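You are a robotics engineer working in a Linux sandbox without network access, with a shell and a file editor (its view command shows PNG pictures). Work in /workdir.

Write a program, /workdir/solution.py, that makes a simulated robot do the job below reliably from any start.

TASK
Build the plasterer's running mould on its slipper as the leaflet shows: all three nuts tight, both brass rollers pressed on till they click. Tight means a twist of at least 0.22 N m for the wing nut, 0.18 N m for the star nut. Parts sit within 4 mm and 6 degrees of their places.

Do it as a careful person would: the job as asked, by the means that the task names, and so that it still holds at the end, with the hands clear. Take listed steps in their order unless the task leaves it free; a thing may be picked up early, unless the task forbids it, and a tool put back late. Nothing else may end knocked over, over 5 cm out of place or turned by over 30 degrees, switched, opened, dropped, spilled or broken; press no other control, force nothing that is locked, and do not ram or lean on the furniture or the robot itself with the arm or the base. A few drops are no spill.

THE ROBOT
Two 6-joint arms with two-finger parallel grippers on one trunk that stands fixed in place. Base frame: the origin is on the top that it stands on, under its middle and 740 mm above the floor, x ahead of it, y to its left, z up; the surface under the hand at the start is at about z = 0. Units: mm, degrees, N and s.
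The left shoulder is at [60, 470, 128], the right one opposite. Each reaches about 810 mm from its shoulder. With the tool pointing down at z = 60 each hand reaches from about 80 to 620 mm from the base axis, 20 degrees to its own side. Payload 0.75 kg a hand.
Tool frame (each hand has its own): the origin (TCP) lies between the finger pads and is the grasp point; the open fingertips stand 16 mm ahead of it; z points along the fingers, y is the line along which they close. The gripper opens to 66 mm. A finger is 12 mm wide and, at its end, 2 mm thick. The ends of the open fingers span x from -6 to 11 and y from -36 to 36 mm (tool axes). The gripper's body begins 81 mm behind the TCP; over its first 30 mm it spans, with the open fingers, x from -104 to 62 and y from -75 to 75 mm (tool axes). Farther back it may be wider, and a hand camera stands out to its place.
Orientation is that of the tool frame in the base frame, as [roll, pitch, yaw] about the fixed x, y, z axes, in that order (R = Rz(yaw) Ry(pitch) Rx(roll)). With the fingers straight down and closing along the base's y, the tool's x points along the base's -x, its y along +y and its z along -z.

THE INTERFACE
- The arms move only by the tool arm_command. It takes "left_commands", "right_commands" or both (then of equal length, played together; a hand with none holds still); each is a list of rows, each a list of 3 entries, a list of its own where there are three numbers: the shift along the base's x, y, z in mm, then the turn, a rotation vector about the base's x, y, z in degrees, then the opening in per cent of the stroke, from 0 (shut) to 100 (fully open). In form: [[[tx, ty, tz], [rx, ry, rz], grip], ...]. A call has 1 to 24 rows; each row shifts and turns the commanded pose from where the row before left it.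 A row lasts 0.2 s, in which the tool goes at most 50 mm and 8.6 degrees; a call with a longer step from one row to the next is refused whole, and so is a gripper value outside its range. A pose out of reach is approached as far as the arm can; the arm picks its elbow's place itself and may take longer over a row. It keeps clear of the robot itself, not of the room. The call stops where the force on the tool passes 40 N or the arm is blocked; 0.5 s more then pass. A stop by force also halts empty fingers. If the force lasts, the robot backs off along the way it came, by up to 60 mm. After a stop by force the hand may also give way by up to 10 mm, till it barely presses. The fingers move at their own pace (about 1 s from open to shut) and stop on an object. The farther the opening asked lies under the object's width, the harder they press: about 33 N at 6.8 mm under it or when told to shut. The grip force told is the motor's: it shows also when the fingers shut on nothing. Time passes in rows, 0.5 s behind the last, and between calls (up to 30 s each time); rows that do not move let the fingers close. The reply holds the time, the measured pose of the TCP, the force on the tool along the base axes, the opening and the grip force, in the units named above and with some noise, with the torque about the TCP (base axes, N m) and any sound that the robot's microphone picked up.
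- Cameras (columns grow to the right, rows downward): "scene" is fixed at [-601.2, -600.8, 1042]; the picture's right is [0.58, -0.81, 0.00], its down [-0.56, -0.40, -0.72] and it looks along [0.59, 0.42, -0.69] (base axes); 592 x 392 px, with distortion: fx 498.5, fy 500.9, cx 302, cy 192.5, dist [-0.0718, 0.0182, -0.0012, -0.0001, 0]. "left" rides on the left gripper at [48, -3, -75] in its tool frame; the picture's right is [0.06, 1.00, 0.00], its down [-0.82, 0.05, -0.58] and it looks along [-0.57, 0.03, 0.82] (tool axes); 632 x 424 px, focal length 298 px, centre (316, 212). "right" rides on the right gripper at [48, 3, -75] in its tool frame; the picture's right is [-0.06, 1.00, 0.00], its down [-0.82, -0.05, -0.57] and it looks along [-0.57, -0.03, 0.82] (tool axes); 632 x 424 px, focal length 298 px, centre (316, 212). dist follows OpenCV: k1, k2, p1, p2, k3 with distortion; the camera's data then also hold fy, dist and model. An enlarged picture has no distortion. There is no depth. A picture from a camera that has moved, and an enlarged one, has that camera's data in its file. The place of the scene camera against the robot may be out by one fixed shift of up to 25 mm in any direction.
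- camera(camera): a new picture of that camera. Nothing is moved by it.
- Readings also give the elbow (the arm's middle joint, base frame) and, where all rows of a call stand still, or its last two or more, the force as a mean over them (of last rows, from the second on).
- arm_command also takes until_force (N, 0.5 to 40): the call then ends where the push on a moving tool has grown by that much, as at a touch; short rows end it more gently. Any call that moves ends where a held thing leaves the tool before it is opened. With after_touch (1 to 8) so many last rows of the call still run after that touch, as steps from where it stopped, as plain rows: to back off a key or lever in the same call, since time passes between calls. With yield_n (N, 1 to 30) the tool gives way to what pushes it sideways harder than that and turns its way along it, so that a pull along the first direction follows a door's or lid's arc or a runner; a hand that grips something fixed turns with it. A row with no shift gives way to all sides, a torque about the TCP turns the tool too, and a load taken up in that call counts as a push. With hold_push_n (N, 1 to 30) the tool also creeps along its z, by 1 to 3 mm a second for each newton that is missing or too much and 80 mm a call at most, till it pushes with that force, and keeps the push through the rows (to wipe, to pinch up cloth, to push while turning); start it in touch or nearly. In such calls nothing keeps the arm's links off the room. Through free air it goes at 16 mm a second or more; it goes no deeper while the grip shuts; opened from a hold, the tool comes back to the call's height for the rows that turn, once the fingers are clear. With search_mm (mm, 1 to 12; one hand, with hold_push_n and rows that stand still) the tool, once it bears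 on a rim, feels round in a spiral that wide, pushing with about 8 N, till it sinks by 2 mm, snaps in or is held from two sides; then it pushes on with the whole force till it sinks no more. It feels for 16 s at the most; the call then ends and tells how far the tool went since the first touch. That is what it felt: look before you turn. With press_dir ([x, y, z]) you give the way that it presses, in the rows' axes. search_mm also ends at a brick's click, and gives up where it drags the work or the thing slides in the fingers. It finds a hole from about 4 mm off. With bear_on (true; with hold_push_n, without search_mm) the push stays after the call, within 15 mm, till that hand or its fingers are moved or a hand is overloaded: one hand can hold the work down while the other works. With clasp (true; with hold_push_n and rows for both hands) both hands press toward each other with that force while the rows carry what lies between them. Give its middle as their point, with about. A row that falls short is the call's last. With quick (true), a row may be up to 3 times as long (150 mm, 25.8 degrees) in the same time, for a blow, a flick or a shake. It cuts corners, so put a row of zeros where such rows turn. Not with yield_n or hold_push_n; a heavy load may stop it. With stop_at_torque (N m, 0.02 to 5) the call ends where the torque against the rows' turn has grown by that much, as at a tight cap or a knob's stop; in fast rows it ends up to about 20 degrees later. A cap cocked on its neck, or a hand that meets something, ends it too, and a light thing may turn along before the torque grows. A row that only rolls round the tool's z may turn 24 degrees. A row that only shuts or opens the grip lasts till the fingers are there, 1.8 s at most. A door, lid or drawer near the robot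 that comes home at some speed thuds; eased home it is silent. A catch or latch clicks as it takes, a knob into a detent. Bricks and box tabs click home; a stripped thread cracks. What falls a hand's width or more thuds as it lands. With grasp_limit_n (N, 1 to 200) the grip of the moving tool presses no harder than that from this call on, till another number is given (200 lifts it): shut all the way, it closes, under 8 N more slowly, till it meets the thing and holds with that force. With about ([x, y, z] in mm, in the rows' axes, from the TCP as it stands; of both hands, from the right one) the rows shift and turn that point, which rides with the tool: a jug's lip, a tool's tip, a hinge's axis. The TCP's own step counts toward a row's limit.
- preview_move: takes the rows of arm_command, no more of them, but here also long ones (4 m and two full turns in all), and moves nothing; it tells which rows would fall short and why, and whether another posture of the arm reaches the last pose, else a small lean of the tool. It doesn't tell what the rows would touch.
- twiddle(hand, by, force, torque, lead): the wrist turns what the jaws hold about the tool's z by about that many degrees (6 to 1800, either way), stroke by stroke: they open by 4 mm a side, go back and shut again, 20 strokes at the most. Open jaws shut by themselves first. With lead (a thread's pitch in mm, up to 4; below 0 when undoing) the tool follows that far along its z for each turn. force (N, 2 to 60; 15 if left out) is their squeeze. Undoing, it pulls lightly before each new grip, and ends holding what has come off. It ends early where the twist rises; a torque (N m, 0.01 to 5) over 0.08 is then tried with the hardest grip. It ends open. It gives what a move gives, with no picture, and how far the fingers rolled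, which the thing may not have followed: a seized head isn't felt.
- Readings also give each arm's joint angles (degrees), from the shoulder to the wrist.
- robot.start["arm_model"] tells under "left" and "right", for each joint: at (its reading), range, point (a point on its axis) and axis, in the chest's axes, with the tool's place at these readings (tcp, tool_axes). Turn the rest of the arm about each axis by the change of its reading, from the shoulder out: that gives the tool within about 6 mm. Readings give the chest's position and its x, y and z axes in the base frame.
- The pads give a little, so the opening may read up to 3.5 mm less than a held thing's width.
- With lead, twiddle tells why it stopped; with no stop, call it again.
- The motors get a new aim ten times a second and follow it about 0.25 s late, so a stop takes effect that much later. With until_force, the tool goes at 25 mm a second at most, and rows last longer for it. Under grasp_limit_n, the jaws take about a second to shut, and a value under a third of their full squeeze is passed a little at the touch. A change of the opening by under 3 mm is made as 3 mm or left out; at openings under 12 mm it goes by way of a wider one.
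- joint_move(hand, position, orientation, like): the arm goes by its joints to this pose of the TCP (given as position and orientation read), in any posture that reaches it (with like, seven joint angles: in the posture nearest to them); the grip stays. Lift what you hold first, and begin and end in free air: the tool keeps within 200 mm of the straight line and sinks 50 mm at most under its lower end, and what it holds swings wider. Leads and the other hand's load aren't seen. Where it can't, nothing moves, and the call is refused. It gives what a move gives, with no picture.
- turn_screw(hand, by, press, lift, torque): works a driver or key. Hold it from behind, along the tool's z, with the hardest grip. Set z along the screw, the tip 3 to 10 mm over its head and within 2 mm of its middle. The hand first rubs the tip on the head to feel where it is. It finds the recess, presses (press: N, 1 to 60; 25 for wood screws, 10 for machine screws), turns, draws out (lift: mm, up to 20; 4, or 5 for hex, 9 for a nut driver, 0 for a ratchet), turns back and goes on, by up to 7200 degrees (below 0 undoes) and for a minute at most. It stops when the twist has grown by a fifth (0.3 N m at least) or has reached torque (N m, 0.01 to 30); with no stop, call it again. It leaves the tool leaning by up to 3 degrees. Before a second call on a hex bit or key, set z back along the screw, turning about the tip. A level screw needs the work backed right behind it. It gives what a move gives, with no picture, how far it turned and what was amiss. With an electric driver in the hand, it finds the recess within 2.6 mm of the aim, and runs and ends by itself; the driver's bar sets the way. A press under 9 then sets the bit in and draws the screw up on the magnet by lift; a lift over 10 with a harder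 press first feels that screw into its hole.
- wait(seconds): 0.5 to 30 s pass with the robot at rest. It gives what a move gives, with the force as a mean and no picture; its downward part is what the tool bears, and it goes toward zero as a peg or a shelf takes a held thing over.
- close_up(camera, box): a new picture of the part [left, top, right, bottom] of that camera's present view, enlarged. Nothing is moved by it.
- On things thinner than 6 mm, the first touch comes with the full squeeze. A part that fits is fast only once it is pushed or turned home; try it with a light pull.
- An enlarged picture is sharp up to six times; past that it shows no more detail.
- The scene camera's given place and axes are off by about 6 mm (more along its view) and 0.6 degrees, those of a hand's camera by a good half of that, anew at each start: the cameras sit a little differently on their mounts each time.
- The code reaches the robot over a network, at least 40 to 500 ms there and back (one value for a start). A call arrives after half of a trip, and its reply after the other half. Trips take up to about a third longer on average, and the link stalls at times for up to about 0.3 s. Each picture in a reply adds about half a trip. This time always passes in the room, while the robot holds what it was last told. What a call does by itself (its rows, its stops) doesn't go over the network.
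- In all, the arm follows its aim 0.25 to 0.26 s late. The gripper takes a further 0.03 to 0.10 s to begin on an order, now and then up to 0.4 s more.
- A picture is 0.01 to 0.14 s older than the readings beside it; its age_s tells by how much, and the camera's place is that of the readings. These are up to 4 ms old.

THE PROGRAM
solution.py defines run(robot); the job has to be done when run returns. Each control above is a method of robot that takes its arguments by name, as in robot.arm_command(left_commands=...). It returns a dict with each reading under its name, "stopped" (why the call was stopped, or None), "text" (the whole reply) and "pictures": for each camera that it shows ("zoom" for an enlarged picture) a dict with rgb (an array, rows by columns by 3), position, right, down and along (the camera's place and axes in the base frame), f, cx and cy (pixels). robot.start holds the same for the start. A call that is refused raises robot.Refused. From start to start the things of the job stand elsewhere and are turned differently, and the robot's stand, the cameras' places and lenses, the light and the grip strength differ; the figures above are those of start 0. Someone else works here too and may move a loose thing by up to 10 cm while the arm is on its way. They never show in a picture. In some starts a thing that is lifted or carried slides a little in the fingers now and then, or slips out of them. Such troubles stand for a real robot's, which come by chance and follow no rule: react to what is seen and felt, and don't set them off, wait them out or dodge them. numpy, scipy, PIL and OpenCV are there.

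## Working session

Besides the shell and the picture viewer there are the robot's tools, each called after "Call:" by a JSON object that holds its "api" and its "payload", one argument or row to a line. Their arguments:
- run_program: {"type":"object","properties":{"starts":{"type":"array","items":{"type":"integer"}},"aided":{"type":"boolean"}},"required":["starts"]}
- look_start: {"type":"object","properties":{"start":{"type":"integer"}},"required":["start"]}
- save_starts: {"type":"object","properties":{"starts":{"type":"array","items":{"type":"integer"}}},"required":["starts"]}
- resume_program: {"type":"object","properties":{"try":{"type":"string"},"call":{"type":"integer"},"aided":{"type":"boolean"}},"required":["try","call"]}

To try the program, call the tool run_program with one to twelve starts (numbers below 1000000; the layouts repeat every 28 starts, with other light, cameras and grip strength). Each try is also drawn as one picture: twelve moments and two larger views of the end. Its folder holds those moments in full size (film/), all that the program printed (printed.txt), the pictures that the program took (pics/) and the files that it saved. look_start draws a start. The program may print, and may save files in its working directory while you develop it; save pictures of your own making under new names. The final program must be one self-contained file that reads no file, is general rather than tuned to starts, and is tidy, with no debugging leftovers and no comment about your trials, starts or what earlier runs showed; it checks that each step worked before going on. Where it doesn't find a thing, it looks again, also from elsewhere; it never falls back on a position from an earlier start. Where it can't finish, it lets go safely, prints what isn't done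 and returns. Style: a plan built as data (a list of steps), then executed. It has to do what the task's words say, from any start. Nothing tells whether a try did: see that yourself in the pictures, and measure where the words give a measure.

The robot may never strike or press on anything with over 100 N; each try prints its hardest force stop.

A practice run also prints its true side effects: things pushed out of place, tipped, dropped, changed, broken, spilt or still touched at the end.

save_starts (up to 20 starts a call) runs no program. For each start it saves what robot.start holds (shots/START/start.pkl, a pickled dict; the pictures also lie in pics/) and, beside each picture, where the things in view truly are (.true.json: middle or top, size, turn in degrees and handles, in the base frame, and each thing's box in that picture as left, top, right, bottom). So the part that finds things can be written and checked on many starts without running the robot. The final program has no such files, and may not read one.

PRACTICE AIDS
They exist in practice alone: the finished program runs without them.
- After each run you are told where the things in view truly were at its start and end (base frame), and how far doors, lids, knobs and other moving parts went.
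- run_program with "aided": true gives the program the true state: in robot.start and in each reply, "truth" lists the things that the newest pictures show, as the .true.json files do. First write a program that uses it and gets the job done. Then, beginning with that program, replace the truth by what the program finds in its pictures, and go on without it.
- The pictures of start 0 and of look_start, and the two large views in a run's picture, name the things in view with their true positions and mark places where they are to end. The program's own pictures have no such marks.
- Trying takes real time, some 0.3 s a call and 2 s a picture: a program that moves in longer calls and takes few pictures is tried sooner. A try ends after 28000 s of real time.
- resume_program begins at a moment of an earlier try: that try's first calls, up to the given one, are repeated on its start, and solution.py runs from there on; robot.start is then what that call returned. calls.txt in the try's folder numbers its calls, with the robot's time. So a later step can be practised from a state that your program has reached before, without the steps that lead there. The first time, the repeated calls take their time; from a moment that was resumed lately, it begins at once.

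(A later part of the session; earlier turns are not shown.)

```bash
cd /workdir && cat src/j_job.py
```

```text
# ---------------------------------------------------------------- the job

Thread = namedtuple("Thread", "bottom pitch height ahead opening torque")
STOCK_TOP, ROLLER_HOME, HOLD = 146.5, 24.3, 12.0
THREADS = {"wing nut": Thread(bottom=39.0, pitch=1.25, height=20.5, ahead=66, opening=52, torque=0.5),
           "star nut": Thread(bottom=148.0, pitch=1.25, height=33.0, ahead=90, opening=46, torque=0.4)}
WAYS_ON = {"stock": WayOn(18.0, (0, 0, -18), 4.0), "brace": WayOn(31.0, (0, -41, 0), 4.0), "washer": WayOn(19.0, (0, 0, 0), 10.0),
           "wing nut": WayOn(6.5, (0, 0, 0), 3.5), "template": WayOn(16.5, (12, 0, FLANGE), 5.0),
           "star nut": WayOn(7.0, (0, 0, 0), 4.0), "roller": WayOn(8.5, (0, 0, 0), 5.0)}


def seat_of(kind, sign):
    """Where a part goes on the slipper, on its left (+1) or right (-1); for a nut, where its thread takes."""
    return flat(*{"stock": (0, 0, 22), "brace": (42, 65.8 * sign, 22, 90 + 90 * sign), "washer": (42, 107 * sign, 34),
                  "wing nut": (42, 107 * sign, 46.5), "template": (0, 0, 22), "star nut": (12, 0, 155),
                  "roller": (-50, 115 * sign, 26)}[kind])


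class Job(Hands):
    """The steps that the plan is made of."""

    def __init__(self, cell):
        super().__init__(cell)
        self.scout, self.slipper, self.fitted = Scout(cell), cell.one("slipper"), {}

    def loose(self, kind):
        """The parts of a kind that aren't fitted yet."""
        self.scout.find([kind])
        things = [thing for thing in self.cell.all(kind) if thing.known and thing not in self.fitted.values()]
        if not things:
            raise Trouble("the %s can't be found" % kind)
        return things

    def goals(self, kind, arm):
        seat = self.slipper.pose @ seat_of(kind, arm.sign)
        return [seat @ flat(0, 0, 0, a) for a in ALL_ROUND] if kind in SYMMETRY else [seat]

    def free_spots(self, thing, arm):
        """Spots of the bench in this arm's reach with room for a thing, the handiest first."""
        others = [body.shape for body in self.cell.things if body.known and body is not thing]
        bench = np.array([(x, y * arm.sign, 0.0) for x in range(200, 381, 30) for y in range(200, 381, 30)])
        bench = bench[gaps(bench, others, 100) > min(40 + np.ptp(SKINS[thing.name], axis=0).max() / 2, 95)]
        return [pose(spot) for spot in sorted(bench, key=lambda spot: np.hypot(spot[0] - 280, abs(spot[1]) - 260))]

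    def rests(self, thing, arm):
        """Where to put a thing down for this arm: in its holder, on the work, which both arms reach, or on the bench; (parent, pose)."""
        if thing.name in HOLDERS:
            holder = self.cell.one(HOLDERS[thing.name][0])
            return [(holder, holder.pose)]
        spots = [(self.slipper, self.slipper.pose @ flat(-10, 76 * arm.sign, 22))]
        if thing.name in SYMMETRY and ("stock", 1) in self.fitted:
            spots = [(self.slipper, self.slipper.pose @ flat(42, 0, STOCK_TOP))]
        spots = [spot for spot in spots if not any(norm((body.pose - spot[1])[:3, 3]) < 20 for body in self.cell.things)]
        return spots + [(None, spot) for spot in self.free_spots(thing, arm)[:2]]

    def store(self, arm, parent, poses):
        """Put the load down in one of some poses where it can wait."""
        kind = arm.load.name
        self.put(arm, parent, poses, *[WAYS_ON[kind]] * (kind in HOLDERS and parent is not None))

    def move_to(self, porters, things, parent, poses, limit):
        """Have one of some arms put one of the things down in one of the poses; gives that thing."""
        for porter in porters:
            chosen = self.choose(porter, things, poses, limit)
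            if chosen:
                log('shift', porter.side, chosen[0].name, poses[0][:3, 3], 'cost', chosen[1].cost, step_of(chosen[1].grip.pose), chosen[1].opening)
                self.grab(porter, *chosen)
                self.store(porter, parent, poses)
                self.confirm(porter, chosen[0], *self.cell.landmarks(chosen[0]))
                return chosen[0]
        return None

    def pass_on(self, arm, things, goals, limit):
        """Have either arm put one of the things where this arm can bring it to one of the goals from."""
        period = SYMMETRY.get(things[0].name, 360)
        for parent, spot in self.rests(things[0], arm):
            rated = {heading: self.best_move(arm, things[0], spot @ flat(0, 0, 0, heading), goals, FAIR)
                     for heading in range(0, period, {"brace": 180, "stock": 360, "template": 360}.get(things[0].name, 30))}
            rated = {heading: move.cost for heading, move in rated.items() if move}
            poses = [spot @ flat(0, 0, 0, a) for heading, cost in rated.items() if cost < min(rated.values()) + 0.6
                     for a in range(heading, 360, period)]
            if poses and self.move_to((arm, self.cell.other(arm)), things, parent, poses, limit):
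                return True
        return False

    def open_up(self, things, limit):
        """Bring one of some things that are hard to get at into the open, with the arm on its side."""
        for thing in things:
            arm = self.cell.left if thing.pose[1, 3] > 0 else self.cell.right
            for spot in self.free_spots(thing, arm)[:2]:
                poses = [laid(thing.name, spot, turn(Z * a)) for a in ALL_ROUND]
                if thing.name not in HOLDERS and self.move_to([arm], [thing], None, poses, limit):
                    return True
                if thing.name == "washer" and self.drag(arm, thing, poses):
                    return True
                if fallen(thing.name, thing.pose) and self.move_to([arm], [thing], None, self.lying(thing, arm, spot), limit):
                    return True
        return False

    @staticmethod
    def lying(thing, arm, spot):
        """Poses for a fallen thing to lie in with its top towards an arm, which then can stand it up."""
        lies = [lie for lie in LIES[thing.name] if abs(lie[2, 2]) < 0.2]
        lie = max(lies, key=lambda lie: lie[2] @ thing.pose[2, :3])
        heading = bearing(arm.shoulder - spot[:3, 3]) - bearing(lie[:, 2])
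        spins = range(0, 360, 60) if thing.name in ("roller", "star nut") else [0]
        return [laid(thing.name, spot, turn(Z * (heading + off)) @ lie @ turn(Z * spin)) for off in (0, -20, 20) for spin in spins]

    def neighbours(self, things):
        """The other loose parts that lie close to some things."""
        return [body for body in self.cell.things if body.name in LOOSE and body.known and body.parent is None
                and body not in things and any(gaps(thing.pose[None, :3, 3], [body.shape], 70) < 70 for thing in things)]

    def within_reach(self, kind, arm):
        """Shift parts of a kind about till this arm can bring one to its place; gives it and the move."""
        for _ in range(7):
            things, goals, self.memo = self.loose(kind), self.goals(kind, arm), {}
            for limit in (FAIR, np.inf):
                chosen = self.choose(arm, things, goals, limit)
                if chosen:
                    return chosen
                if (self.pass_on(arm, things, goals, limit) or self.open_up(things, limit)
                        or self.open_up(self.neighbours(things), limit)):
                    break
            else:
                break
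        raise Trouble("the %s hand can't get at the %s" % (arm.side, kind))

    def touch(self, arm, spot, force):
        """Bear down with the shut fingertips at a tool pose in the slipper's frame."""
        cell, slipper = self.cell, self.slipper
        arm.set_grip(0)
        cell.travel(arm, moved(slipper.pose @ spot, Z * 22))
        arm.pause()
        if self.watch(arm, slipper) is False:
            raise Trouble("the slipper isn't where it was", slipper)
        arm.settle(moved(slipper.pose @ spot, Z * 4), 1.0, FINGERTIPS)
        arm.line(moved(slipper.pose @ spot, -Z * 1.5), free=False)
        return arm.bear(-Z * force)

    def window(self, arm, nut, T, opening):
        """The longest run of readings through which the last joint turns the open hand clear of everything."""
        q, obstacles = arm.joints(T), self.cell.around(arm, nut)
        rooms = {roll: self.cell.room(arm, [np.r_[q[:5], roll]], obstacles, opening, within=10) for roll in range(-168, 169, 3)}
        for margin in (6, 5, 4, 3):
            runs = groupby(rooms, key=lambda roll: (rooms[roll][:2] > (1, margin)).all())
            run = max((list(rolls) for clear, rolls in runs if clear), key=len, default=[0])
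            if run[-1] - run[0] > SYMMETRY[nut.name] + 4:
                return run[0], run[-1]
        raise Trouble("there is no room to turn the %s" % nut.name)

    # ---- the steps

    def survey(self, kind, arm):
        self.scout.survey()

    def centre(self, kind, arm):
        """Draw the slipper to where each arm reaches its own half and both reach the middle."""
        cell, slipper = self.cell, self.slipper
        others = [body.shape for body in cell.things if body.known and body is not slipper] + [TRUNK]
        rated = []
        for x in range(196, 217, 4):
            for y in range(-20, 17, 4):
                for heading in (-6, -3, 0, 3, 6):
                    goal = flat(x, y, 0, heading)
                    points = np.vstack([at(blend(slipper.pose, goal, share), SKINS[kind][::3]) for share in (0.5, 1)])
                    cost = ((x - 208) / 8) ** 2 + ((y + 3) / 10) ** 2 + (heading / 4) ** 2
                    rated.append((cost + (16 - gaps(points, others, 16).min()) ** 2 / 12, len(rated), goal))
        goal = min(rated)[2]
        log('centre', step_of(goal), min(rated)[0])
        off = step_of(inv(goal) @ slipper.pose)
        if norm(off[:2]) < 6 and abs(off[5]) < 3:
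            return
        for hand in (arm, cell.other(arm)):
            chosen = self.choose(hand, [slipper], [goal])
            if chosen:
                break
        else:
            raise Trouble("neither hand can get at the slipper")
        self.take(hand, *chosen)
        for lead in (0, 0.7):
            short = (goal - slipper.pose)[:3, 3].clip(-12, 12) * (1, 1, 0)
            hand.line(self.tool_for(hand, moved(goal, lead * short)), pace=8, free=False)
            hand.pause()
            slipper.loosen((1, 1, 0.3, 0.3, 0.3, 4))
            cell.look(hand, [slipper])
        self.let_go(hand, None, flat(*slipper.pose[:2, 3], 0, heading_of(slipper.pose)), (2, 2, 0.1, 0.05, 0.05, 2))
        self.lift(hand, 40)
        self.confirm(hand, slipper)
        log('slipper', step_of(slipper.pose))
        if norm(step_of(inv(goal) @ slipper.pose)[[0, 1, 5]] / (8, 10, 5)) > 1:
            raise Trouble("the slipper isn't in the middle")

    def hand_over(self, kind, arm):
        """Put a part where this arm can take it, unless one is there already."""
        self.within_reach(kind, arm)

    def fit(self, kind, arm):
        """Put a part in its place on this arm's side."""
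        slipper = self.slipper
        if arm.load is None:
            thing, move = self.within_reach(kind, arm)
            log('move', kind, 'cost', move.cost, step_of(move.grip.pose), move.opening)
            self.grab(arm, thing, move)
        thing = arm.load
        local = self.put(arm, slipper, self.goals(kind, arm), WAYS_ON[kind])
        slipper.loosen((0.5, 0.5, 0, 0, 0, 0.3))
        self.confirm(arm, thing, slipper)
        off = step_of(inv(local) @ thing.local)
        log('seated', kind, off)
        if norm(off[:2]) > 3.2 or abs(off[2]) > (4.5 if kind in SYMMETRY else 3) or norm(off[3:5]) > 5:
            raise Trouble("the %s doesn't sit right" % kind)
        play = flat(*off[:2] * (kind == "washer"), 0, off[5] * (kind in THREADS))
        thing.put(slipper, slipper.pose @ local @ play, (0.3, 0.3, 0.3, 0.2, 0.2, 0.5))
        self.fitted[kind, arm.sign] = thing

    def tighten(self, kind, arm):
        """Screw a nut down stroke by stroke and draw it tight, while the other hand holds the slipper."""
        cell, slipper, helper = self.cell, self.slipper, self.cell.other(arm)
        nut, thread = self.fitted[kind, arm.sign], THREADS[kind]
        self.touch(helper, flat(-12, 105 * helper.sign, 22) @ pinch(cornered(0, 25), 90 * helper.sign, 25), HOLD)

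        def grip(height):
            return slipper.pose @ pose(np.r_[nut.local[:2, 3], height + thread.height], downward(heading_of(nut.local) + thread.ahead))

        def start():
            T = grip(nut.local[2, 3])
            roll = arm.joints(T)[5]
            return T @ flat(0, 0, 0, least + (roll - least) % SYMMETRY[kind] - roll)

        least, most = self.window(arm, nut, grip(thread.bottom), thread.opening)
        log('window', least, most)
        arm.set_grip(thread.opening)
        cell.travel(arm, moved(start(), Z * 25))
        arm.pause()
        self.watch(arm, nut, slipper)
        arm.settle(moved(start(), Z * 15), 1.0)
        snug, twist = False, 0.0
        for stroke in range(30):
            arm.settle(start(), 1.2, tries=3)
            arm.bear(0 * Z)
            arm.set_grip(0)
            before = arm.q[5]
            log('stroke', stroke, 'grip', arm.opening, 'q6 %.0f' % before, 'nut', nut.local[:3, 3], 'S', step_of(slipper.pose)[[0, 1, 5]])
            if not snug and arm.roll(most - arm.q[5], 12, stop_at_torque=0.12)["stopped"]:
                snug = True
                helper.bear(-Z * HOLD)
            if snug:
                arm.bear(-4 * Z)
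            while snug and twist < thread.torque and arm.q[5] < most:
                arm.roll(4)
                twist = arm.pause(2)[arm.side + "_torque"][2]
                log('   q6 %.0f twist %.2f' % (arm.q[5], twist), arm.opening)
            turned = arm.q[5] - before
            nut.local = moved(nut.local @ flat(0, 0, 0, -turned), -Z * thread.pitch * turned / 360)
            nut.loosen((0, 0, 0.2, 0, 0, 5 + 10 * snug))
            slipper.loosen((0.7, 0.7, 0, 0, 0, 0.3))
            arm.bear(0 * Z)
            arm.set_grip(thread.opening)
            if twist >= thread.torque:
                break
            arm.roll(arm.joints(start())[5] - arm.q[5])
            cell.look(arm, [slipper, nut], at(nut.pose, SKINS[kind]), {slipper: NUDGED, nut: (0, 0, 1, 0, 0, 25)})
            snug = snug and twist > 0.1
            if abs(arm.joints(start())[5] - arm.q[5]) > 20:
                arm.roll(arm.joints(start())[5] - arm.q[5])
        self.lift(arm, 35)
        self.lift(helper, 35)
        nut.loosen((0, 0, 1, 0, 0, 0))
        self.watch(arm, nut, slipper)
        log('tight', kind, twist, nut.local[:3, 3])
        if twist < thread.torque or nut.local[2, 3] > thread.bottom + 2.5:
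            raise Trouble("the %s isn't tight" % kind)

    def press(self, kind, arm):
        """Press a roller home on its pin with the fingertips."""
        roller, slipper = self.fitted[kind, arm.sign], self.slipper
        top = flat(*roller.local[:2, 3], roller.local[2, 3] + 18)
        rated = [(grip.cost + self.strain(arm, T) + self.crowding(arm, T, 0, roller, 22), k, top @ grip.pose)
                 for k, grip in enumerate(grips(0, 0, range(0, 360, 30), (-10, -5, 0, 5, 10)))
                 for T in [slipper.pose @ top @ grip.pose]]
        log('press', min(rated)[:2])
        heard = self.touch(arm, min(rated)[2], 4)["text"]
        for force in (8, 12, 16, 20, 25, 30):
            if "snap" not in heard and "click" not in heard:
                heard = arm.bear(-Z * force)["text"] + arm.pause(2)["text"]
                log('  force', force, at(inv(slipper.pose) @ arm.pose, FINGERTIPS), "snap" in heard)
        self.lift(arm, 30)
        roller.loosen((0, 0, 3, 0, 0, 0))
        self.confirm(arm, roller, slipper)
        log('pressed', step_of(roller.local))
        if "snap" not in heard and "click" not in heard and roller.local[2, 3] > ROLLER_HOME:
            raise Trouble("the roller doesn't click home")

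    def clear(self, kind, arm):
        """Take both hands away from the work."""
        for hand in (arm, self.cell.other(arm)):
            self.cell.park(hand)

    # ---- when a step fails

    def recover(self, lost, keep):
        """Ease off, rise clear and look for what was lost. A load is put down unless it is to be kept."""
        for thing in lost:
            self.scout.lose(thing)
        for arm in self.cell.arms:
            if arm.pose[2, 3] < 230:
                arm.bear(0 * Z)
                if arm.load is self.slipper:
                    self.let_go(arm, None, self.slipper.pose, NUDGED)
                if arm.load is None and arm.grip == 0 and arm.opening > 1:
                    arm.set_grip(min(arm.opening + 9, OPEN))
                self.lift(arm, max(110 - arm.pose[2, 3], 35))
        self.scout.find({thing.name for thing in lost})
        for arm in self.cell.arms:
            if arm.load is not None and not keep(arm):
                self.set_down(arm)

    def set_down(self, arm):
        """Put the load back in its holder, or else on the bench, as upright as the hand can bring it."""
        thing, hanging = arm.load, downward(0) @ arm.load.local[:3, :3]
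        righted = unit(np.cross(hanging[:, 2], Z)) * tilt_of(hanging)
        places = [(holder, [T]) for holder, T in self.rests(thing, arm) if thing.name in HOLDERS]
        places += [(None, [laid(thing.name, spot, turn(Z * a) @ turn(share * righted) @ hanging)
                           for spot in self.free_spots(thing, arm)[:4] for a in ALL_ROUND[::2]]) for share in (1, 0.7, 0.4, 0)]
        for place in places:
            try:
                self.store(arm, *place)
                break
            except Trouble:
                if arm.load is None or place is places[-1]:
                    raise
        self.scout.lose(thing)

    def attempt(self, action, kind, side):
        """Do a step of the plan, trying again after a trouble; tells whether it got done."""
        arm, lost = getattr(self.cell, side), None
        for tries in range(10):
            self.memo = {}
            try:
                if lost is not None:
                    self.recover(lost, lambda hand: action == "fit" and hand is arm and tries % 2)
                if action != "survey":
                    self.loose("slipper")
                getattr(self, action)(kind, arm)
                return True
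            except (Trouble, self.cell.robot.Refused) as trouble:
                print("%s %s (%s): %s" % (action, kind, side, trouble))
                log('TROUBLE', trouble)
                lost = getattr(trouble, "lost", ())
        for last in (lambda: self.recover(lost, lambda hand: False), lambda: self.clear(kind, arm)):
            try:
                last()
            except (Trouble, self.cell.robot.Refused) as trouble:
                print("while stopping:", trouble)
        return False


PLAN = [
    ("survey", "things", "left"),
    ("centre", "slipper", "left"),
    ("hand_over", "brace", "left"),
    ("fit", "stock", "left"),
    ("fit", "brace", "right"),
    ("fit", "brace", "left"),
    ("fit", "washer", "right"),
    ("fit", "washer", "left"),
    ("fit", "wing nut", "right"),
    ("tighten", "wing nut", "right"),
    ("fit", "wing nut", "left"),
    ("tighten", "wing nut", "left"),
    ("fit", "template", "left"),
    ("fit", "star nut", "left"),
    ("tighten", "star nut", "left"),
    ("fit", "roller", "left"),
    ("press", "roller", "left"),
    ("fit", "roller", "right"),
    ("press", "roller", "right"),
    ("clear", "hands", "right"),
]


def run(robot):
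    job = Job(Cell(robot))
    for done, step in enumerate(PLAN):
        if not job.attempt(*step):
            print("Not done:", "; ".join("%s %s (%s)" % left for left in PLAN[done:]))
            return
    print("The running mould is built.")
```

```bash
cd /workdir && cat src/a_geom.py src/e_arm.py
```

```text
from collections import namedtuple
from itertools import groupby
from operator import itemgetter

import cv2
import numpy as np
from scipy.linalg import block_diag
from scipy.spatial.transform import Rotation

X, Y, Z = np.eye(3)
first = itemgetter(0)


# ---------------------------------------------------------------- geometry

def turn(vector):
    """Rotation matrix of a rotation vector in degrees."""
    return cv2.Rodrigues(np.radians(np.array(vector, float)))[0]


def turn_of(matrix):
    """Rotation vector in degrees of a rotation matrix."""
    return Rotation.from_matrix(matrix).as_rotvec(degrees=True)


def pose(place=(0, 0, 0), axes=None):
    T = np.eye(4)
    T[:3, 3] = place
    if axes is not None:
        T[:3, :3] = axes
    return T


def flat(x, y, z=0.0, heading=0.0):
    """An upright pose."""
    return pose((x, y, z), turn(Z * heading))


def inv(T):
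    return pose(-T[:3, :3].T @ T[:3, 3], T[:3, :3].T)


def at(T, points):
    return np.asarray(points, float) @ T[:3, :3].T + T[:3, 3]


def moved(T, shift):
    return pose(T[:3, 3] + shift, T[:3, :3])


def nudge(step):
    """The pose of six numbers: a shift in mm and a turn in degrees."""
    return pose(step[:3], turn(step[3:]))


def step_of(T):
    return np.r_[T[:3, 3], turn_of(T[:3, :3])]


def blend(A, B, share):
    return pose(A[:3, 3] + share * (B[:3, 3] - A[:3, 3]),
                turn(share * turn_of(B[:3, :3] @ A[:3, :3].T)) @ A[:3, :3])


def norm(v):
    return float(np.linalg.norm(v))


def unit(v):
    return v / np.maximum(np.linalg.norm(v, axis=-1, keepdims=True), 1e-9)


def wrap(angle, period=360.0):
    return (angle + period / 2) % period - period / 2


def bearing(v):
    return float(np.degrees(np.arctan2(v[1], v[0])))


def heading_of(T):
    return bearing(T[:3, 1]) - 90


def tilt_of(T):
    return float(np.degrees(np.arccos(np.clip(T[2, 2], -1, 1))))


def downward(heading, lean=0.0, roll=0.0):
    """Tool axes with the fingers down and the camera looking along the heading.
    A positive lean swings the fingertips back, towards the camera's side."""
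    return turn(Z * heading) @ turn(X * roll) @ turn(Y * (lean + 180))


def twists(T):
    """Base-frame twists (about the origin, in radians) of the six small steps of a frame."""
    R = T[:3, :3]
    G = np.zeros((6, 6))
    G[:3, :3] = R
    G[3:, 3:] = np.radians(R)
    G[:3, 3:] = np.cross(T[:3, 3], G[3:, 3:].T).T
    return G


# ---------------------------------------------------------------- the arms' kinematics

UPPER_ARM = np.array([60.0, 0.0, 300.0])
FOREARM, HAND_LENGTH = 300.0, 199.7
JOINT_LOW = np.array([-76.4, -98.0, 20.0, -170.0, 8.0, -171.0])
JOINT_HIGH = np.array([76.4, 66.0, 174.0, 170.0, 123.0, 171.0])


def forward(shoulder, q):
    """The tool's pose, and each joint's point and axis."""
    R1 = turn(Z * q[0])
    elbow = shoulder + R1 @ turn(Y * q[1]) @ UPPER_ARM
    R3 = R1 @ turn(Y * (q[1] + q[2] - 90))
    wrist = elbow + R3[:, 0] * FOREARM
    R5 = R3 @ turn(X * q[3]) @ turn(Y * q[4])
    T = pose(wrist + R5[:, 0] * HAND_LENGTH, R5 @ turn(X * q[5]) @ turn(Y * 90))
    points = np.array([shoulder, shoulder, elbow, wrist, wrist, wrist])
    axes = np.array([Z, R1[:, 1], R1[:, 1], R3[:, 0], R5[:, 1], R5[:, 0]])
    return T, points, axes


def inverse(shoulder, T):
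    """The joint angles of a tool pose; out of reach, the arm is stretched towards it."""
    w = T[:3, 3] - T[:3, 2] * HAND_LENGTH - shoulder
    swing, far, upper = bearing(w), norm(w), norm(UPPER_ARM)
    inner = np.degrees(np.arccos(np.clip((upper ** 2 + far ** 2 - FOREARM ** 2) / (2 * upper * far), -1, 1)))
    bend = np.degrees(np.arccos(np.clip((far ** 2 - upper ** 2 - FOREARM ** 2) / (2 * upper * FOREARM), -1, 1)))
    crank = bearing(UPPER_ARM[[2, 0]])
    lift, elbow = bearing((w[2], norm(w[:2]))) - inner - crank, bend + crank
    M = (turn(Z * swing) @ turn(Y * (lift + elbow - 90))).T @ T[:3, :3] @ turn(Y * -90)
    pitch = np.degrees(np.arccos(np.clip(M[0, 0], -1, 1)))
    return np.array([swing, lift, elbow, bearing((-M[2, 0], M[1, 0])), pitch, bearing((M[0, 2], M[0, 1]))])


def joint_room(q):
    """Degrees left to the nearest joint limit."""
    return float(min((q - JOINT_LOW).min(), (JOINT_HIGH - q).min()))


# ---------------------------------------------------------------- an arm

class Trouble(Exception):
    """A step didn't go as planned; the things named with it have to be found anew."""

    def __init__(self, text, *lost):
        super().__init__(text)
        self.lost = lost


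OPEN = 66.1
PADS, FINGERTIPS = np.array([3.15, 0.0, 10.5]), np.array([3.15, 0.0, 15.5])
JOINT_ERROR = (1.0, 1.0, 1.0, 2.5, 2.5, 2.5)
BASE_ERROR = (4.0, 3.0, 1.5)
DRIFT = np.array([0.8, 0.8, 0.8, 0.2, 0.2, 0.2])
STIFFNESS = np.array([43.0, 265.0, 227.0, 10.4, 37.0, 10.4])
MOUNT_ERROR = (3.5, 3.5, 3.5, 0.35, 0.35, 0.35)
HAND_SKIN, LINK_SKIN = skin(HAND, 12), skin(LINK, 24)
FINGER_SKIN = np.vstack([skin(finger_shape(8)[0::4], 4.5), skin(finger_shape(8), 10)])


def finger_skin(opening):
    return FINGER_SKIN + np.outer(np.sign(FINGER_SKIN[:, 1]), Y) * (opening - 8) / 2


def give(q):
    """How far each joint's aim lies off its reading by gravity, and how much more either way by friction."""
    forearm = np.sin(np.radians(q[1] + q[2]))
    sag = -np.array([0, 0.97 * np.sin(np.radians(q[1] + 31)) + 0.33 * forearm, 0.39 * forearm, 0, 0, 0])
    return sag, np.array([0.16, 0.11 + 0.64 * abs(sag[1]), 0.48, 0.13, 0.19, 0.14])


def reading(reply, side):
    axes = Rotation.from_euler("xyz", reply[side + "_orientation"], degrees=True).as_matrix()
    return pose(reply[side + "_position"], axes)


class Arm:
    """An arm: where it truly is for its readings, and how to get it somewhere in spite of its friction."""

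    def __init__(self, cell, side):
        self.cell, self.side, self.belief = cell, side, cell.belief
        self.sign = 1 if side == "left" else -1
        self.shoulder = np.array([60.0, 470.0 * self.sign, 128.0])
        self.errors = np.zeros(15)
        self.slots = self.belief.enrol(self, np.r_[JOINT_ERROR, BASE_ERROR, DRIFT])
        start = cell.robot.start
        self.read = reading(start, side)
        self.q = inverse(self.shoulder, self.read)
        self.aim = inverse(self.shoulder, pose(self.read[:3, 3] + 5 * Z, downward(0)))
        self.doubt = np.full(6, 0.05)
        self.opening = self.grip = OPEN
        self.load, self.clamp, self.short = None, 0.0, False
        self.fingers = Body(self.belief, "fingers", finger_shape(OPEN))
        self.fingers.put(self, self.pose, np.zeros(6))
        self.view = Picture(start["pictures"][side])
        self.mount = inv(self.read) @ self.view.told
        self.camera = Body(self.belief, "camera", [])
        self.camera.put(self, self.pose @ self.mount, MOUNT_ERROR)

    def chain(self, q):
        T, points, axes = forward(self.shoulder + self.errors[6:9], q + self.errors[:6])
        return T @ nudge(self.errors[9:]), points, axes

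    @property
    def pose(self):
        return self.chain(self.q)[0]

    def joints(self, T):
        """The readings at which the tool truly has this pose."""
        return inverse(self.shoulder + self.errors[6:9], T @ inv(nudge(self.errors[9:]))) - self.errors[:6]

    def rows(self):
        T, points, axes = self.chain(self.q)
        rows = np.zeros((6, len(self.belief.cov)))
        rows[:, self.slots] = np.c_[np.radians(np.c_[np.cross(points, axes), axes].T), np.eye(6)[:, :3], twists(T)]
        return rows

    def correct(self, step):
        self.errors += step

    def links(self, q):
        """The poses of the tool, the forearm and the upper arm."""
        T, points, axes = self.chain(q)
        poses = [T]
        for a, b in ((points[2], points[3]), (points[1], points[2])):
            poses.append(pose(a, np.c_[unit(b - a), axes[1], np.cross(unit(b - a), axes[1])]))
        return poses

    def spare(self, q, opening):
        """How far the hand stays outside the zone that the robot keeps clear round its own shoulder."""
        T = forward(self.shoulder, q)[0]
        if norm(T[:2, 3] - self.shoulder[:2]) > 330:
            return 100.0
        points = at(T, np.vstack([finger_skin(opening), HAND_SKIN]))
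        out = np.linalg.norm(points[:, :2] - self.shoulder[:2], axis=1)
        return float(np.hypot(out, 1.33 * (points[:, 2] - 47).clip(0)).min() - 109)

    def pivot(self):
        """An upright frame between the pads, with its y the way they close."""
        return flat(*at(self.pose, PADS), heading_of(self.pose))

    def shapes(self):
        tool, forearm, upper = self.links(self.q)
        return [(self.fingers.solids, tool), (HAND, tool), (LINK, forearm), (LINK, upper)]

    def note(self, read, opening=None):
        """Take a new reading. What was learnt of the error near the last pose fades with the way gone."""
        step = step_of(inv(self.read) @ read)
        keep = np.exp(-norm(step[:3]) / 500 - norm(step[3:]) / 150)
        drift = slice(self.slots.stop - 6, self.slots.stop)
        self.errors[9:] *= keep
        self.belief.cov[drift] *= keep
        self.belief.cov[:, drift] *= keep
        self.belief.cov[drift, drift] += np.diag(DRIFT ** 2 * (1 - keep ** 2))
        self.read, self.q = read, inverse(self.shoulder, read)
        if opening is not None and opening != self.opening:
            self.opening, self.fingers.solids = opening, finger_shape(opening)

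    def snap(self, box=None):
        robot = self.cell.robot
        reply = robot.camera(camera=self.side) if box is None else robot.close_up(camera=self.side, box=box)
        picture = Picture(reply["pictures"][self.side if box is None else "zoom"])
        self.note(picture.told @ inv(self.mount))
        return picture

    def send(self, rows, **options):
        """Play (shift, turn) rows at the present grip; gives the last reply."""
        share = float(np.clip(100 * self.grip / OPEN, 0, 100))
        rows = [[[float(v) for v in shift], [float(v) for v in spin], share] for shift, spin in rows]
        for done in range(0, len(rows), 24):
            reply = self.cell.call("arm_command", **{self.side + "_commands": rows[done:done + 24]}, **options)
            if reply["stopped"]:
                break
        self.short = "out of reach" in reply["text"]
        for arm in self.cell.arms if reply["stopped"] else [self] * self.short:
            arm.aim, arm.doubt = arm.q + give(arm.q)[0] * (not reply["stopped"]), np.full(6, 0.5)
        if self.load is not None and (self.opening < 0.6 * self.clamp - 1 or "left the tool" in str(reply["stopped"])):
            thing, self.load = self.load, None
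            raise Trouble("the %s slipped out of the fingers" % thing.name, thing)
        if "force on the tool" in str(reply["stopped"]):
            raise Trouble("the %s hand met something" % self.side, *self.cell.at_hand(self))
        return reply

    def pause(self, rows=1, **options):
        return self.send([(np.zeros(3), np.zeros(3))] * rows, **options)

    def set_grip(self, width, **options):
        self.grip = width
        return self.pause(**options)

    def strain(self, force, point):
        """The degrees by which each joint's aim has to lead for a force at a point of the tool's frame."""
        T, points, axes = self.chain(self.q)
        return np.degrees(np.cross(axes, at(T, point) - points) @ force / 1000 / STIFFNESS)

    def follow(self, path, pace=30.0, free=True, push=np.zeros(6), **options):
        """Go through joint readings, leading each joint by its sag, its friction and a push.
        A free move shows where the robot's aim really lies."""
        last, aims, way = self.q, [self.aim], np.zeros(6)
        for q in path:
            going = np.abs(q - last) > 0.05
            way = np.where(going, np.sign(q - last), way)
            last = np.where(going, q, last)
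            sag, play = give(q)
            aims.append(q + sag + way * (play - 0.04) + push)
        poses = [forward(self.shoulder, aims[0])[0]]
        for a, b in zip(aims, aims[1:]):
            count = int(np.abs(b - a).max() > 0.005)
            new = []
            while count:
                new = [forward(self.shoulder, a + (b - a) * k / count)[0] for k in range(1, count + 1)]
                steps = np.array([step_of(inv(A) @ B) for A, B in zip(poses[-1:] + new, new)])
                excess = max(np.linalg.norm(steps[:, :3], axis=1).max() / pace, np.linalg.norm(steps[:, 3:], axis=1).max() / 8.3)
                if excess <= 1:
                    break
                count = int(count * excess) + 1
            poses += new
        self.aim = aims[-1]
        before = poses[max(len(poses) - 2, 0)]
        easing = (0.55, 0.87) if norm(before[:3, 3] - poses[-1][:3, 3]) > 14 else ()
        poses = (poses[:-1] or poses) + [blend(before, poses[-1], share) for share in easing] + poses[-1:]
        reply = self.send([(B[:3, 3] - A[:3, 3], turn_of(B[:3, :3] @ A[:3, :3].T)) for A, B in zip(poses, poses[1:])], **options)
        self.doubt += 0.001 + 0.0003 * np.abs(aims[-1] - aims[0]).max()
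        if free and not reply["stopped"] and not self.short:
            miss = self.q - path[-1]
            gain = self.doubt / (self.doubt + 0.035) * ((way != 0) | (np.abs(miss) > 0.15))
            self.aim = self.aim + gain * np.clip(miss, -2, 2)
            self.doubt = self.doubt * (1 - gain) + 0.1 * miss ** 2 * (np.abs(miss) > 0.5)
        return reply

    def bear(self, force, point=FINGERTIPS):
        """Push with a force from where the hand stands; with none, it stands easy."""
        lead = self.strain(np.array(force, float), point)
        lead += np.clip(4 * lead, -1, 1) * give(self.q)[1]
        return self.follow([self.q], free=False, push=lead)

    def roll(self, by, rate=23.0, **options):
        """Turn the hand round its own axis by the last joint alone."""
        count, axis = int(abs(by) / rate) + 1, forward(self.shoulder, self.aim)[0][:3, 2]
        self.aim = self.aim + np.eye(6)[5] * by
        return self.send([(np.zeros(3), axis * by / count)] * count, **options)

    def straight(self, T, spacing=8.0):
        """Joint readings along the straight way to a pose."""
        start = self.pose
        step = step_of(inv(start) @ T)
        count = int(max(norm(step[:3]) / spacing, norm(step[3:]) / 6)) + 1
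        return [np.clip(self.joints(blend(start, T, k / count)), JOINT_LOW, JOINT_HIGH) for k in range(1, count + 1)]

    def line(self, T, pace=12.0, **options):
        return self.follow(self.straight(T, 0.8 * pace), pace + 8, **options)

    def settle(self, T, within=0.8, point=(0, 0, 8), tries=8):
        """Ease a point of the tool's frame to where the pose has it; tells whether it got there."""
        for left in range(tries, -1, -1):
            miss = at(T, point) - at(self.pose, point)
            if norm(miss * (1, 1, 0.6)) < within and norm(turn_of(T[:3, :3] @ self.pose[:3, :3].T)) < 0.5 + within:
                return True
            if left:
                self.line(T)
        return False
```

```bash
cd /workdir && cat src/f_cell.py; cat dry2.py; cat dry.py
```

```text
# ---------------------------------------------------------------- the work cell

SHAPES = {"slipper": slipper_shape(), "stock": stock_shape(), "template": template_shape(), "brace": brace_shape(),
          "washer": washer_shape(), "wing nut": wing_shape(), "star nut": star_shape(), "roller": roller_shape(),
          "tray": tray_shape(), "socket": socket_shape(), "hanger": hanger_shape(), "leaflet": leaflet_shape()}
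SKINS = {kind: skin(solids, 30 if kind == "leaflet" else 7) for kind, solids in SHAPES.items()}
PAIRED = ("brace", "washer", "wing nut", "roller")
LOOSE = PAIRED + ("star nut",)
SIZE_ERROR = 0.4
EXTENTS = {kind: np.median(np.ptp(points, axis=0)) for kind, points in SKINS.items()}
BOUNDS_AHEAD, BOUNDS_ASIDE, ELBOW_ASIDE = 616.0, 646.0, 621.0
TRUNK = (trunk_shape(), np.eye(4))


class Cell:
    """The robot among the things: looking at them, and moving between them without touching any."""

    def __init__(self, robot):
        self.robot, self.belief, self.rng = robot, Belief(), np.random.default_rng(0)
        self.left, self.right = self.arms = Arm(self, "left"), Arm(self, "right")
        self.things = [Body(self.belief, kind, solids) for kind, solids in SHAPES.items()
                       for _ in range(2 if kind in PAIRED else 1)]
        for arm in self.arms:
            self.fit(arm.view, arm, arm.fingers)

    def all(self, kind):
        return [thing for thing in self.things if thing.name == kind]

    def one(self, kind):
        return self.all(kind)[0]

    def other(self, arm):
        return self.right if arm is self.left else self.left

    def call(self, control, **arguments):
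        reply = getattr(self.robot, control)(**arguments)
        for arm in self.arms:
            arm.note(reading(reply, arm.side), reply[arm.side + "_opening"])
        return reply

    def around(self, arm, *skip):
        """The shapes of all that is in an arm's way."""
        return ([thing.shape for thing in self.things if thing.known and thing not in skip]
                + self.other(arm).shapes() + [TRUNK])

    def landmarks(self, thing):
        """The larger things near a thing, which show where a camera is."""
        return [body for body in self.things if body.name in ("slipper", "tray", "stock", "brace")
                and body is not thing and body.known and not isinstance(body.parent, Arm)
                and norm(body.pose[:3, 3] - thing.pose[:3, 3]) < 200]

    def at_hand(self, arm):
        """The loose parts that a hand may have touched."""
        return [thing for thing in self.things if thing.name in LOOSE and thing.known
                and thing.parent is None and norm((thing.pose - arm.pose)[:3, 3]) < 150]

    # ---- looking

    def backdrop(self, arm, thing):
        """All else that an arm's camera sees besides a thing."""
        return self.around(arm, thing) + ([] if thing is arm.fingers else [arm.fingers.shape])

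    def measure(self, picture, arm, thing, slack=0.0, hint=0.0, more=()):
        """Match a thing, and more solids with it, in a picture.
        A slack is covariance that widens the search, a hint is information that narrows it."""
        sight = at(inv(thing.pose), arm.camera.pose[:3, 3]) * SIZE_ERROR / EXTENTS.get(thing.name, 400)
        spread = self.belief.spread(thing, arm.camera) + slack
        spread[:3, :3] += np.outer(sight, sight)
        narrowed = np.linalg.inv(np.linalg.inv(spread) + hint)
        body = thing.solids + list(more), thing.pose
        return match(picture, arm.camera.pose, body, self.backdrop(arm, thing), narrowed, self.rng), spread

    def fit(self, picture, arm, thing, slack=None):
        """Learn a thing's pose from a picture. True if it is seen, False if it is missed, None if it is out of sight.
        With a slack it is also looked for that much farther off. A load shows the same each time, so it is learnt only twice."""
        found, spread = self.measure(picture, arm, thing)
        if found is None or found.count < 15:
            return None
        surprise = found.step @ np.linalg.solve(spread, found.step)
        good = found.quality >= 0.6 and surprise < min(6 + found.count / 8, 20)
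        if slack is not None and (not good or found.quality < 0.8):
            frame = arm.pivot() if thing is arm.load else pose(thing.pose[:3, 3])
            wider, wide = self.measure(picture, arm, thing, thing.doubt(slack, frame))
            if (wider is not None and wider.count >= 15 and wider.quality >= 0.6
                    and wider.quality * wider.count > (1.15 if good else 0.9) * found.quality * found.count):
                thing.loosen(slack, frame)
                found, spread, good = wider, wide, True
        if good and (thing is not arm.load or thing.looks < 2):
            self.belief.learn(thing, arm.camera, spread, found)
            thing.looks += 1
        return good

    def frame(self, arm, points):
        """The box of a hand camera's view round some points; None where enlarging would gain little."""
        p = at(inv(arm.camera.pose), points)
        size = arm.view.size.astype(float)
        pixels = arm.view.project(arm.camera.pose, points)[0]
        share = max((np.ptp(pixels, axis=0) / size).max() * 1.25, arm.view.f / np.median(p[:, 2]) / 5.5, 1 / 6)
        if share > 0.8 or p[:, 2].min() < 20:
            return None
        middle = np.clip((pixels.min(0) + pixels.max(0)) / 2, size * share / 2, size * (1 - share / 2))
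        return [int(v) for v in np.r_[middle - size * share / 2, middle + size * share / 2]]

    def look(self, arm, things, points=None, slacks={}):
        """Take a picture, enlarged round the points if given, and fit the things in it: the sure and plain ones first."""
        picture = arm.snap(None if points is None else self.frame(arm, points))

        def rank(thing):
            return thing in slacks, -len(Outline(picture, arm.camera.pose, thing.shape, self.backdrop(arm, thing), 12).points)

        things = sorted((thing for thing in things if thing.known), key=rank)
        return {thing: self.fit(picture, arm, thing, slacks.get(thing)) for thing in things}

    # ---- keeping clear

    def room(self, arm, path, obstacles, opening=None, load=None, within=25.0, floor=0.0):
        """The least gaps that an arm keeps along joint readings: of fingers and load, of the rest, and to its shoulder."""
        opening = arm.opening if opening is None else opening
        tips = np.vstack([finger_skin(opening)] + ([] if load is None else [load]))
        poses = [arm.links(q) for q in path]
        groups = (np.vstack([at(p[0], tips) for p in poses]),
                  np.vstack([at(p[0], HAND_SKIN) for p in poses] + [at(p[1], LINK_SKIN) for p in poses]))
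        fingers, rest = (min(gaps(points, obstacles, within).min(), points[:, 2].min() - floor) for points in groups)
        swing, lift = np.radians(np.array(path)[:, :2].T)
        elbow = arm.shoulder[1] + UPPER_ARM[2] * np.sin(lift) * np.sin(swing)
        walls = min(BOUNDS_AHEAD - groups[1][:, 0].max(), BOUNDS_ASIDE - np.abs(groups[1][:, 1]).max(), ELBOW_ASIDE - np.abs(elbow).max())
        return np.array([fingers, min(rest, walls), 9 + min(arm.spare(q, opening) for q in path)])

    def sweep(self, arm, a, b):
        count = int(np.abs((b - a) * (9, 9, 6, 5, 5, 2)).sum() / 14) + 2
        return np.linspace(a, b, count)

    def raised(self, arm, q):
        """Ways of getting higher from a posture: straight up, or by the shoulder alone."""
        T, ways = arm.chain(q)[0], [(0.0, q)]
        for rise in (25, 50, 80, 115, 155, 200, 260):
            up = arm.joints(moved(T, Z * rise))
            if joint_room(up) > -0.1 and np.abs(up - q).max() < 75:
                ways.append((rise, up))
            swung = q - np.eye(6)[1] * np.degrees(rise / max(norm(T[:2, 3] - arm.shoulder[:2]), 200))
            if joint_room(swung) > -0.1:
                ways.append((1.3 * rise + 10, swung))
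        return ways

    def route(self, arm, goal):
        """Joint readings that lead to the goal clear of everything, as low as can be; None if there are none."""
        obstacles = self.around(arm, arm.load)
        load = None if arm.load is None else at(arm.load.local, SKINS[arm.load.name])
        start = np.clip(arm.q, JOINT_LOW, JOINT_HIGH)
        wanted = np.array([14.0, 16.0, 20.0])
        ends = [np.minimum(self.room(arm, [q], obstacles, load=load) - 1.5, wanted) for q in (start, goal)]
        known = {}

        def clear(a, b, least):
            key = (a.tobytes(), b.tobytes(), least.tobytes())
            if key not in known:
                steps = self.sweep(arm, a, b)
                known[key] = all((self.room(arm, steps[k::4], obstacles, load=load, within=16) >= least).all()
                                 for k in (2, 0, 1, 3) if len(steps) > k)
            return known[key]

        pairs = sorted(((ra + rb, a, b) for ra, a in self.raised(arm, start) for rb, b in self.raised(arm, goal)),
                       key=lambda pair: pair[0])
        for margin in (wanted, 0.4 * wanted):
            for rise, a, b in pairs:
                least = np.minimum(margin, np.minimum(ends[0] if a is start else margin, ends[1] if b is goal else margin))
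                if norm((b - a) * (9, 9, 6, 5, 5, 2)) > 90:
                    least = np.maximum(least, 0.6 * margin)
                if clear(start, a, np.minimum(ends[0], margin)) and clear(b, goal, np.minimum(ends[1], margin)) and clear(a, b, least):
                    return [a, b, goal]
        for _ in range(150):
            _, a, b = pairs[self.rng.integers(len(pairs))]
            via = np.clip((a + b) / 2 + self.rng.normal(size=6) * (15, 15, 20, 25, 25, 25) - (0, 12, 0, 0, 0, 0), JOINT_LOW, JOINT_HIGH)
            least = np.minimum(0.5 * wanted, np.minimum(*ends))
            if all(clear(p, q, least) for p, q in ((start, a), (b, goal), (a, via), (via, b))):
                return [a, via, b, goal]
        return None

    def travel(self, arm, T):
        goal = np.clip(arm.joints(T), JOINT_LOW, JOINT_HIGH)
        path = self.route(arm, goal)
        if path is None and not self.parked(self.other(arm)):
            self.park(self.other(arm))
            path = self.route(arm, goal)
        if path is None:
            raise Trouble("the %s arm has no clear way" % arm.side)
        reply = arm.follow(path)
        if reply["stopped"] or norm(arm.pose[:3, 3] - T[:3, 3]) > 25:
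            raise Trouble("the %s arm was held up on its way" % arm.side, *self.at_hand(arm))

    def home(self, arm):
        return pose((330, 400 * arm.sign, 300), downward(-30 * arm.sign))

    def parked(self, arm):
        return norm(arm.pose[:3, 3] - self.home(arm)[:3, 3]) < 40

    def park(self, arm):
        if not self.parked(arm):
            path = self.route(arm, arm.joints(self.home(arm)))
            if path is None:
                raise Trouble("the %s arm can't get out of the way" % arm.side)
            arm.follow(path)

    def reaches(self, arm, T, margin=1.5):
        """Whether the robot itself finds a pose clear of its own body, with a margin to spare."""
        q = arm.joints(T)
        if arm.spare(q, arm.opening) > 16.5 + margin:
            return True
        sag, play = give(q)
        aim = q + sag + play * np.sign(q - arm.joints(moved(T, Z * 5)))
        poses = [forward(arm.shoulder, a)[0] for a in np.linspace(arm.aim, aim, 5)]
        poses[-1] = moved(poses[-1], unit((arm.shoulder - poses[-1][:3, 3]) * (1, 1, 0)) * margin)
        rows = [[[float(v) for v in B[:3, 3] - A[:3, 3]], [float(v) for v in turn_of(B[:3, :3] @ A[:3, :3].T)], 100.0]
                for A, B in zip(poses, poses[1:])]
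        return "4" not in self.robot.preview_move(**{arm.side + "_commands": rows})["text"].split("(")[0]

    def viewpoints(self, arm, points, distance, slopes=(25, 40, 55, 70, 85), liking=lambda ray: 0.0):
        """Tool poses from which a hand's camera sees some points, the best first."""
        points = np.atleast_2d(points)
        middle, obstacles, rated = points.mean(0), self.around(arm, arm.load), []
        for heading in range(0, 360, 15):
            for slope in slopes:
                ray = turn(Z * heading) @ turn(Y * slope) @ X
                for far in (distance, 1.3 * distance):
                    for axes, cost in ((downward(heading, slope - 55), 0.0), (downward(heading + 180, 125 - slope), 0.3)):
                        T = pose(middle - far * ray - axes @ arm.camera.local[:3, 3], axes)
                        q = arm.joints(T)
                        if joint_room(q) > 1 and q[2] > 30 and T[2, 3] > 35:
                            cost += far / distance + np.abs(q - arm.q).max() / 300 + abs(q[3]) / 150 - liking(ray)
                            rated.append((cost, len(rated), T, q))
        best = []
        for cost, _, T, q in sorted(rated)[:90]:
            eye = at(T, arm.camera.local[:3, 3])
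            depth = cast(obstacles + [(arm.fingers.solids, T)], eye, unit(points - eye))[0]
            hidden = (depth < np.linalg.norm(points - eye, axis=1) - 14).mean()
            if hidden < 0.7 and self.room(arm, [q], obstacles).min() >= 20:
                best.append((cost + 4 * hidden, len(best), T))
            if len(best) >= 12:
                break
        return [T for _, _, T in sorted(best)]

    def go_and_see(self, arm, points, distance, **wishes):
        for T in self.viewpoints(arm, points, distance, **wishes)[:4]:
            if self.route(arm, arm.joints(T)) is not None and self.reaches(arm, T):
                self.travel(arm, T)
                arm.pause(2)
                return True
        return False
# dry2.py kind n seed: fallen parts
src=open('dry.py').read();exec(src[:src.rindex("if __name__")])
kind={'wing':'wing nut','star':'star nut'}.get(sys.argv[1],sys.argv[1])
for s in range(int(sys.argv[3]),int(sys.argv[3])+int(sys.argv[2])):
    NP[0]=0;OUT=[];t0=time.time();c=layout(s%14);J=Job(c);r=np.random.default_rng(s);J.slipper.put(None,flat(208,-3),np.zeros(6))
    for a in c.arms: c.park(a)
    steps=[p for p in PLAN if p[0]=='fit'];n=r.choice([k for k,p in enumerate(steps) if p[1]==kind])
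    for _,k,side in steps[:n]:
        t=[t for t in c.all(k) if t not in J.fitted.values()][0];sg=1 if side=='left' else -1;T=seat_of(k,sg)
        if k in THREADS: T[2,3]=THREADS[k].bottom
        t.put(J.slipper,J.slipper.pose@T,np.zeros(6));J.fitted[k,sg]=t
    left=[t for t in c.all(kind) if t not in J.fitted.values()];t=left[0];t.upset=True;t.lose()
    for u in left[1:]: u.placed=False
    J.scout.map_relief()
    lo,hi={'stock':((130,-30),(300,260)),'template':((40,0),(300,330)),'brace':((170,-300),(340,150)),'wing nut':((60,-280),(320,100)),'star nut':((20,-20),(320,300)),'roller':((20,-120),(320,300))}[kind]
    while True:
        pl=np.r_[r.uniform(lo,hi),r.uniform(-180,180),r.integers(1,len(LIES[kind]))];T=J.scout.stances(t,pl[None])[0];low=at(T,SKINS[kind])[:,2].min()
        bodies=[b.shape for b in c.things if b.known]+[TRUNK]
        if gaps(at(T,SKINS[kind])+Z,bodies,1).min()>0 and (low<1 or abs(low-22)<1 and over(J.slipper,at(T,SKINS[kind].mean(0)))): break
    t.put(None,T,np.zeros(6));ok=False
    try: ok=J.attempt(*steps[n])
    except Exception: OUT.append(traceback.format_exc())
    print(s,kind,steps[n][2][0],pl.round(),'z%d'%low,'%.0fs'%(time.time()-t0),'OK' if ok else 'FAIL',' '.join(OUT)[:400],flush=True)
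# dry run of the plan with an ideal robot and no pictures: dry.py layout... (>=100: random layouts)
exec(open('off.py').read())
import time,traceback,copy
src=open('/workdir/devhooks.py').read();exec(src[src.index('def from_truth'):src.index('def checkpoint')],globals())
V=os.environ.get('V')
def log(*a):
    if V or a[0] in('move','shift','drag','TROUBLE','press','window'):
        if a[0]=='move': OUT.append('%s %.1f'%(a[1][:4],a[3]))
        elif a[0]=='shift': OUT.append('[%s %s>%d,%d,%d %.1f]'%(a[1][0],a[2][:4],*a[3],a[5]))
        elif a[0]=='drag': OUT.append('[DRAG %d,%d>%d,%d>%d,%d %.0f %.1f]'%(*a[1][:2],*a[2][:2],*a[3][:2],a[4],a[5]))
        elif a[0]=='TROUBLE': OUT.append('!!%s'%a[1])
        elif a[0]=='press': OUT.append('press %.1f'%a[1][0])
        elif a[0]=='window': OUT.append('w%d'%(a[2]-a[1]))
        if V: print(*a)
class Refused(Exception): pass
LIM=float(os.environ.get('LIM',5.5))
_s=open('t33.py').read();exec(_s[_s.index('Ts,op='):_s.index("if __name__")].replace(';print((al/np.diag(Ki)).std())',''))
NP=[0]
def reaches(s,a,T,m=1.5):
    q=a.joints(T);sp=a.spare(q,a.opening)
    if sp>16.5+m: return True
    NP[0]+=1
    if a.side=='right':
        U=forward(sh,q)[0];f,r=feat(U,a.opening);k=np.exp(-((F-f)**2).sum(-1)/2/l**2)*400
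        if np.sqrt(max(400-k@Ki@k,0))<6 and U[2,3]<45: return margin(U,a.opening)>m
    return sp>LIM+m-1.5
Cell.reaches=reaches
Cell.look=lambda s,arm,things,points=None,slacks={}: {t:True for t in things if t.known}
Cell.fit=lambda *a,**k: True
Scout.find=lambda s,*a,**k: [setattr(t,"placed",True) for t in s.cell.things if t.upset]
Scout.survey=lambda s: [s.cell.park(a) for a in s.cell.arms]
def follow(s,path,pace=30,free=True,**o):
    s.q=np.array(path[-1]);s.aim=s.q.copy();s.read=forward(s.shoulder,s.q)[0];return {'stopped':None,'text':'snap',s.side+'_force':[0,0,0]}
Arm.follow=follow
Arm.pause=lambda s,*a,**k: {'stopped':None,'text':'',s.side+'_torque':[0,0,.6]}
def set_grip(s,w,**k):
    s.grip=w;s.opening=w or getattr(s,'expect',0);s.expect=0;s.fingers.solids=finger_shape(s.opening)
Arm.set_grip=set_grip
def roll(s,by,rate=0,**k):
    s.follow([s.q+np.eye(6)[5]*(2 if k else by)]);return dict(stopped=True)
Arm.roll=roll
_ap=Hands.approach
def ap(s,arm,thing,local,opening):
    _ap(s,arm,thing,local,opening);arm.expect=[g.width for g in GRIPS[thing.name]+RIGHTING.get(thing.name,[]) if g.pose is local][0] if opening else 0
Hands.approach=ap
_t=Job.tighten
def tighten(s,kind,arm):
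    n=s.fitted[kind,arm.sign];n.local[2,3]=THREADS[kind].bottom;_t(s,kind,arm)
Job.tighten=tighten
TR=[json.load(open(f'/workdir/shots/{s}/pics/000_scene.true.json'))['things'] for s in range(14)]
for s in range(14):
    for k in ('left','right'):
        for t in json.load(open(f'/workdir/shots/{s}/pics/000_{k}.true.json'))['things']:
            if not any(u['name']==t['name'] and u['centre']==t['centre'] for u in TR[s]): TR[s].append(t)
    if sum('washer' in t['name'] for t in TR[s])<2: TR[s].append(dict(name='washer',centre=[12,-340,21],yaw=0,tilt=0))
print=lambda *a,_p=print,**k: None if len(a)==1 and not V else _p(*a,**k)
def layout(s):
    class Rb: start=pickle.load(open(f'/workdir/shots/0/start.pkl','rb'))
    Rb.Refused=Refused
    r=np.random.default_rng(s)
    while True:
        c=Cell(Rb)
        if s<100: from_truth(c,TR[s]);return c
        d=[]
        for names in (('slipper',),('leaflet',),('brace',),('washer',),('wing',),('roller',),('star',)):
            d+=[copy.deepcopy(t) for t in TR[r.integers(14)] if any(n in t['name'] for n in names)]
        for t in d:
            if 'washer' in t['name']:
                if t['centre'][2]<20:
                    peg=np.array([12,-260 if t['centre'][1]>-300 else -340]);v=np.array(t['centre'][:2])-peg;a=r.uniform(0,6.28)
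                    if norm(v)<24: t['centre'][:2]=list(peg+norm(v)*np.array([np.cos(a),np.sin(a)]))
            elif 'leaflet' not in t['name'] and 'slipper' not in t['name']:
                t['centre'][:2]=list(np.array(t['centre'][:2])+r.normal(size=2)*(4 if 'wing' in t['name'] else 12));t['yaw']+=r.normal()*8
        from_truth(c,d)
        ok=all(gaps(at(t.pose,SKINS[t.name])+Z*.5*0,[u.shape for u in c.things if u.known and u is not t and (u.name!='tray' or t.name not in MIRRORING)]+[TRUNK],10).min()>(1 if t.name in MIRRORING else 8)
               for t in c.things if t.known and t.name in PAIRED+('star nut','slipper'))
        if ok: return c
if __name__=='__main__':
  for s in map(int,sys.argv[1:]):
    NP[0]=0;OUT=[];t0=time.time();c=layout(s);J=Job(c)
    for t in c.things:
        if not t.known: OUT.append('nt:'+t.name)
    try:
        for n,step in enumerate(PLAN):
            if V: print('STEP',step)
            if not J.attempt(*step): OUT.append('FAILED %s'%(step,));break
    except Exception: OUT.append(traceback.format_exc())
    print(s,'%.0fs'%(time.time()-t0),'np',NP[0],' '.join(OUT),flush=True)
```

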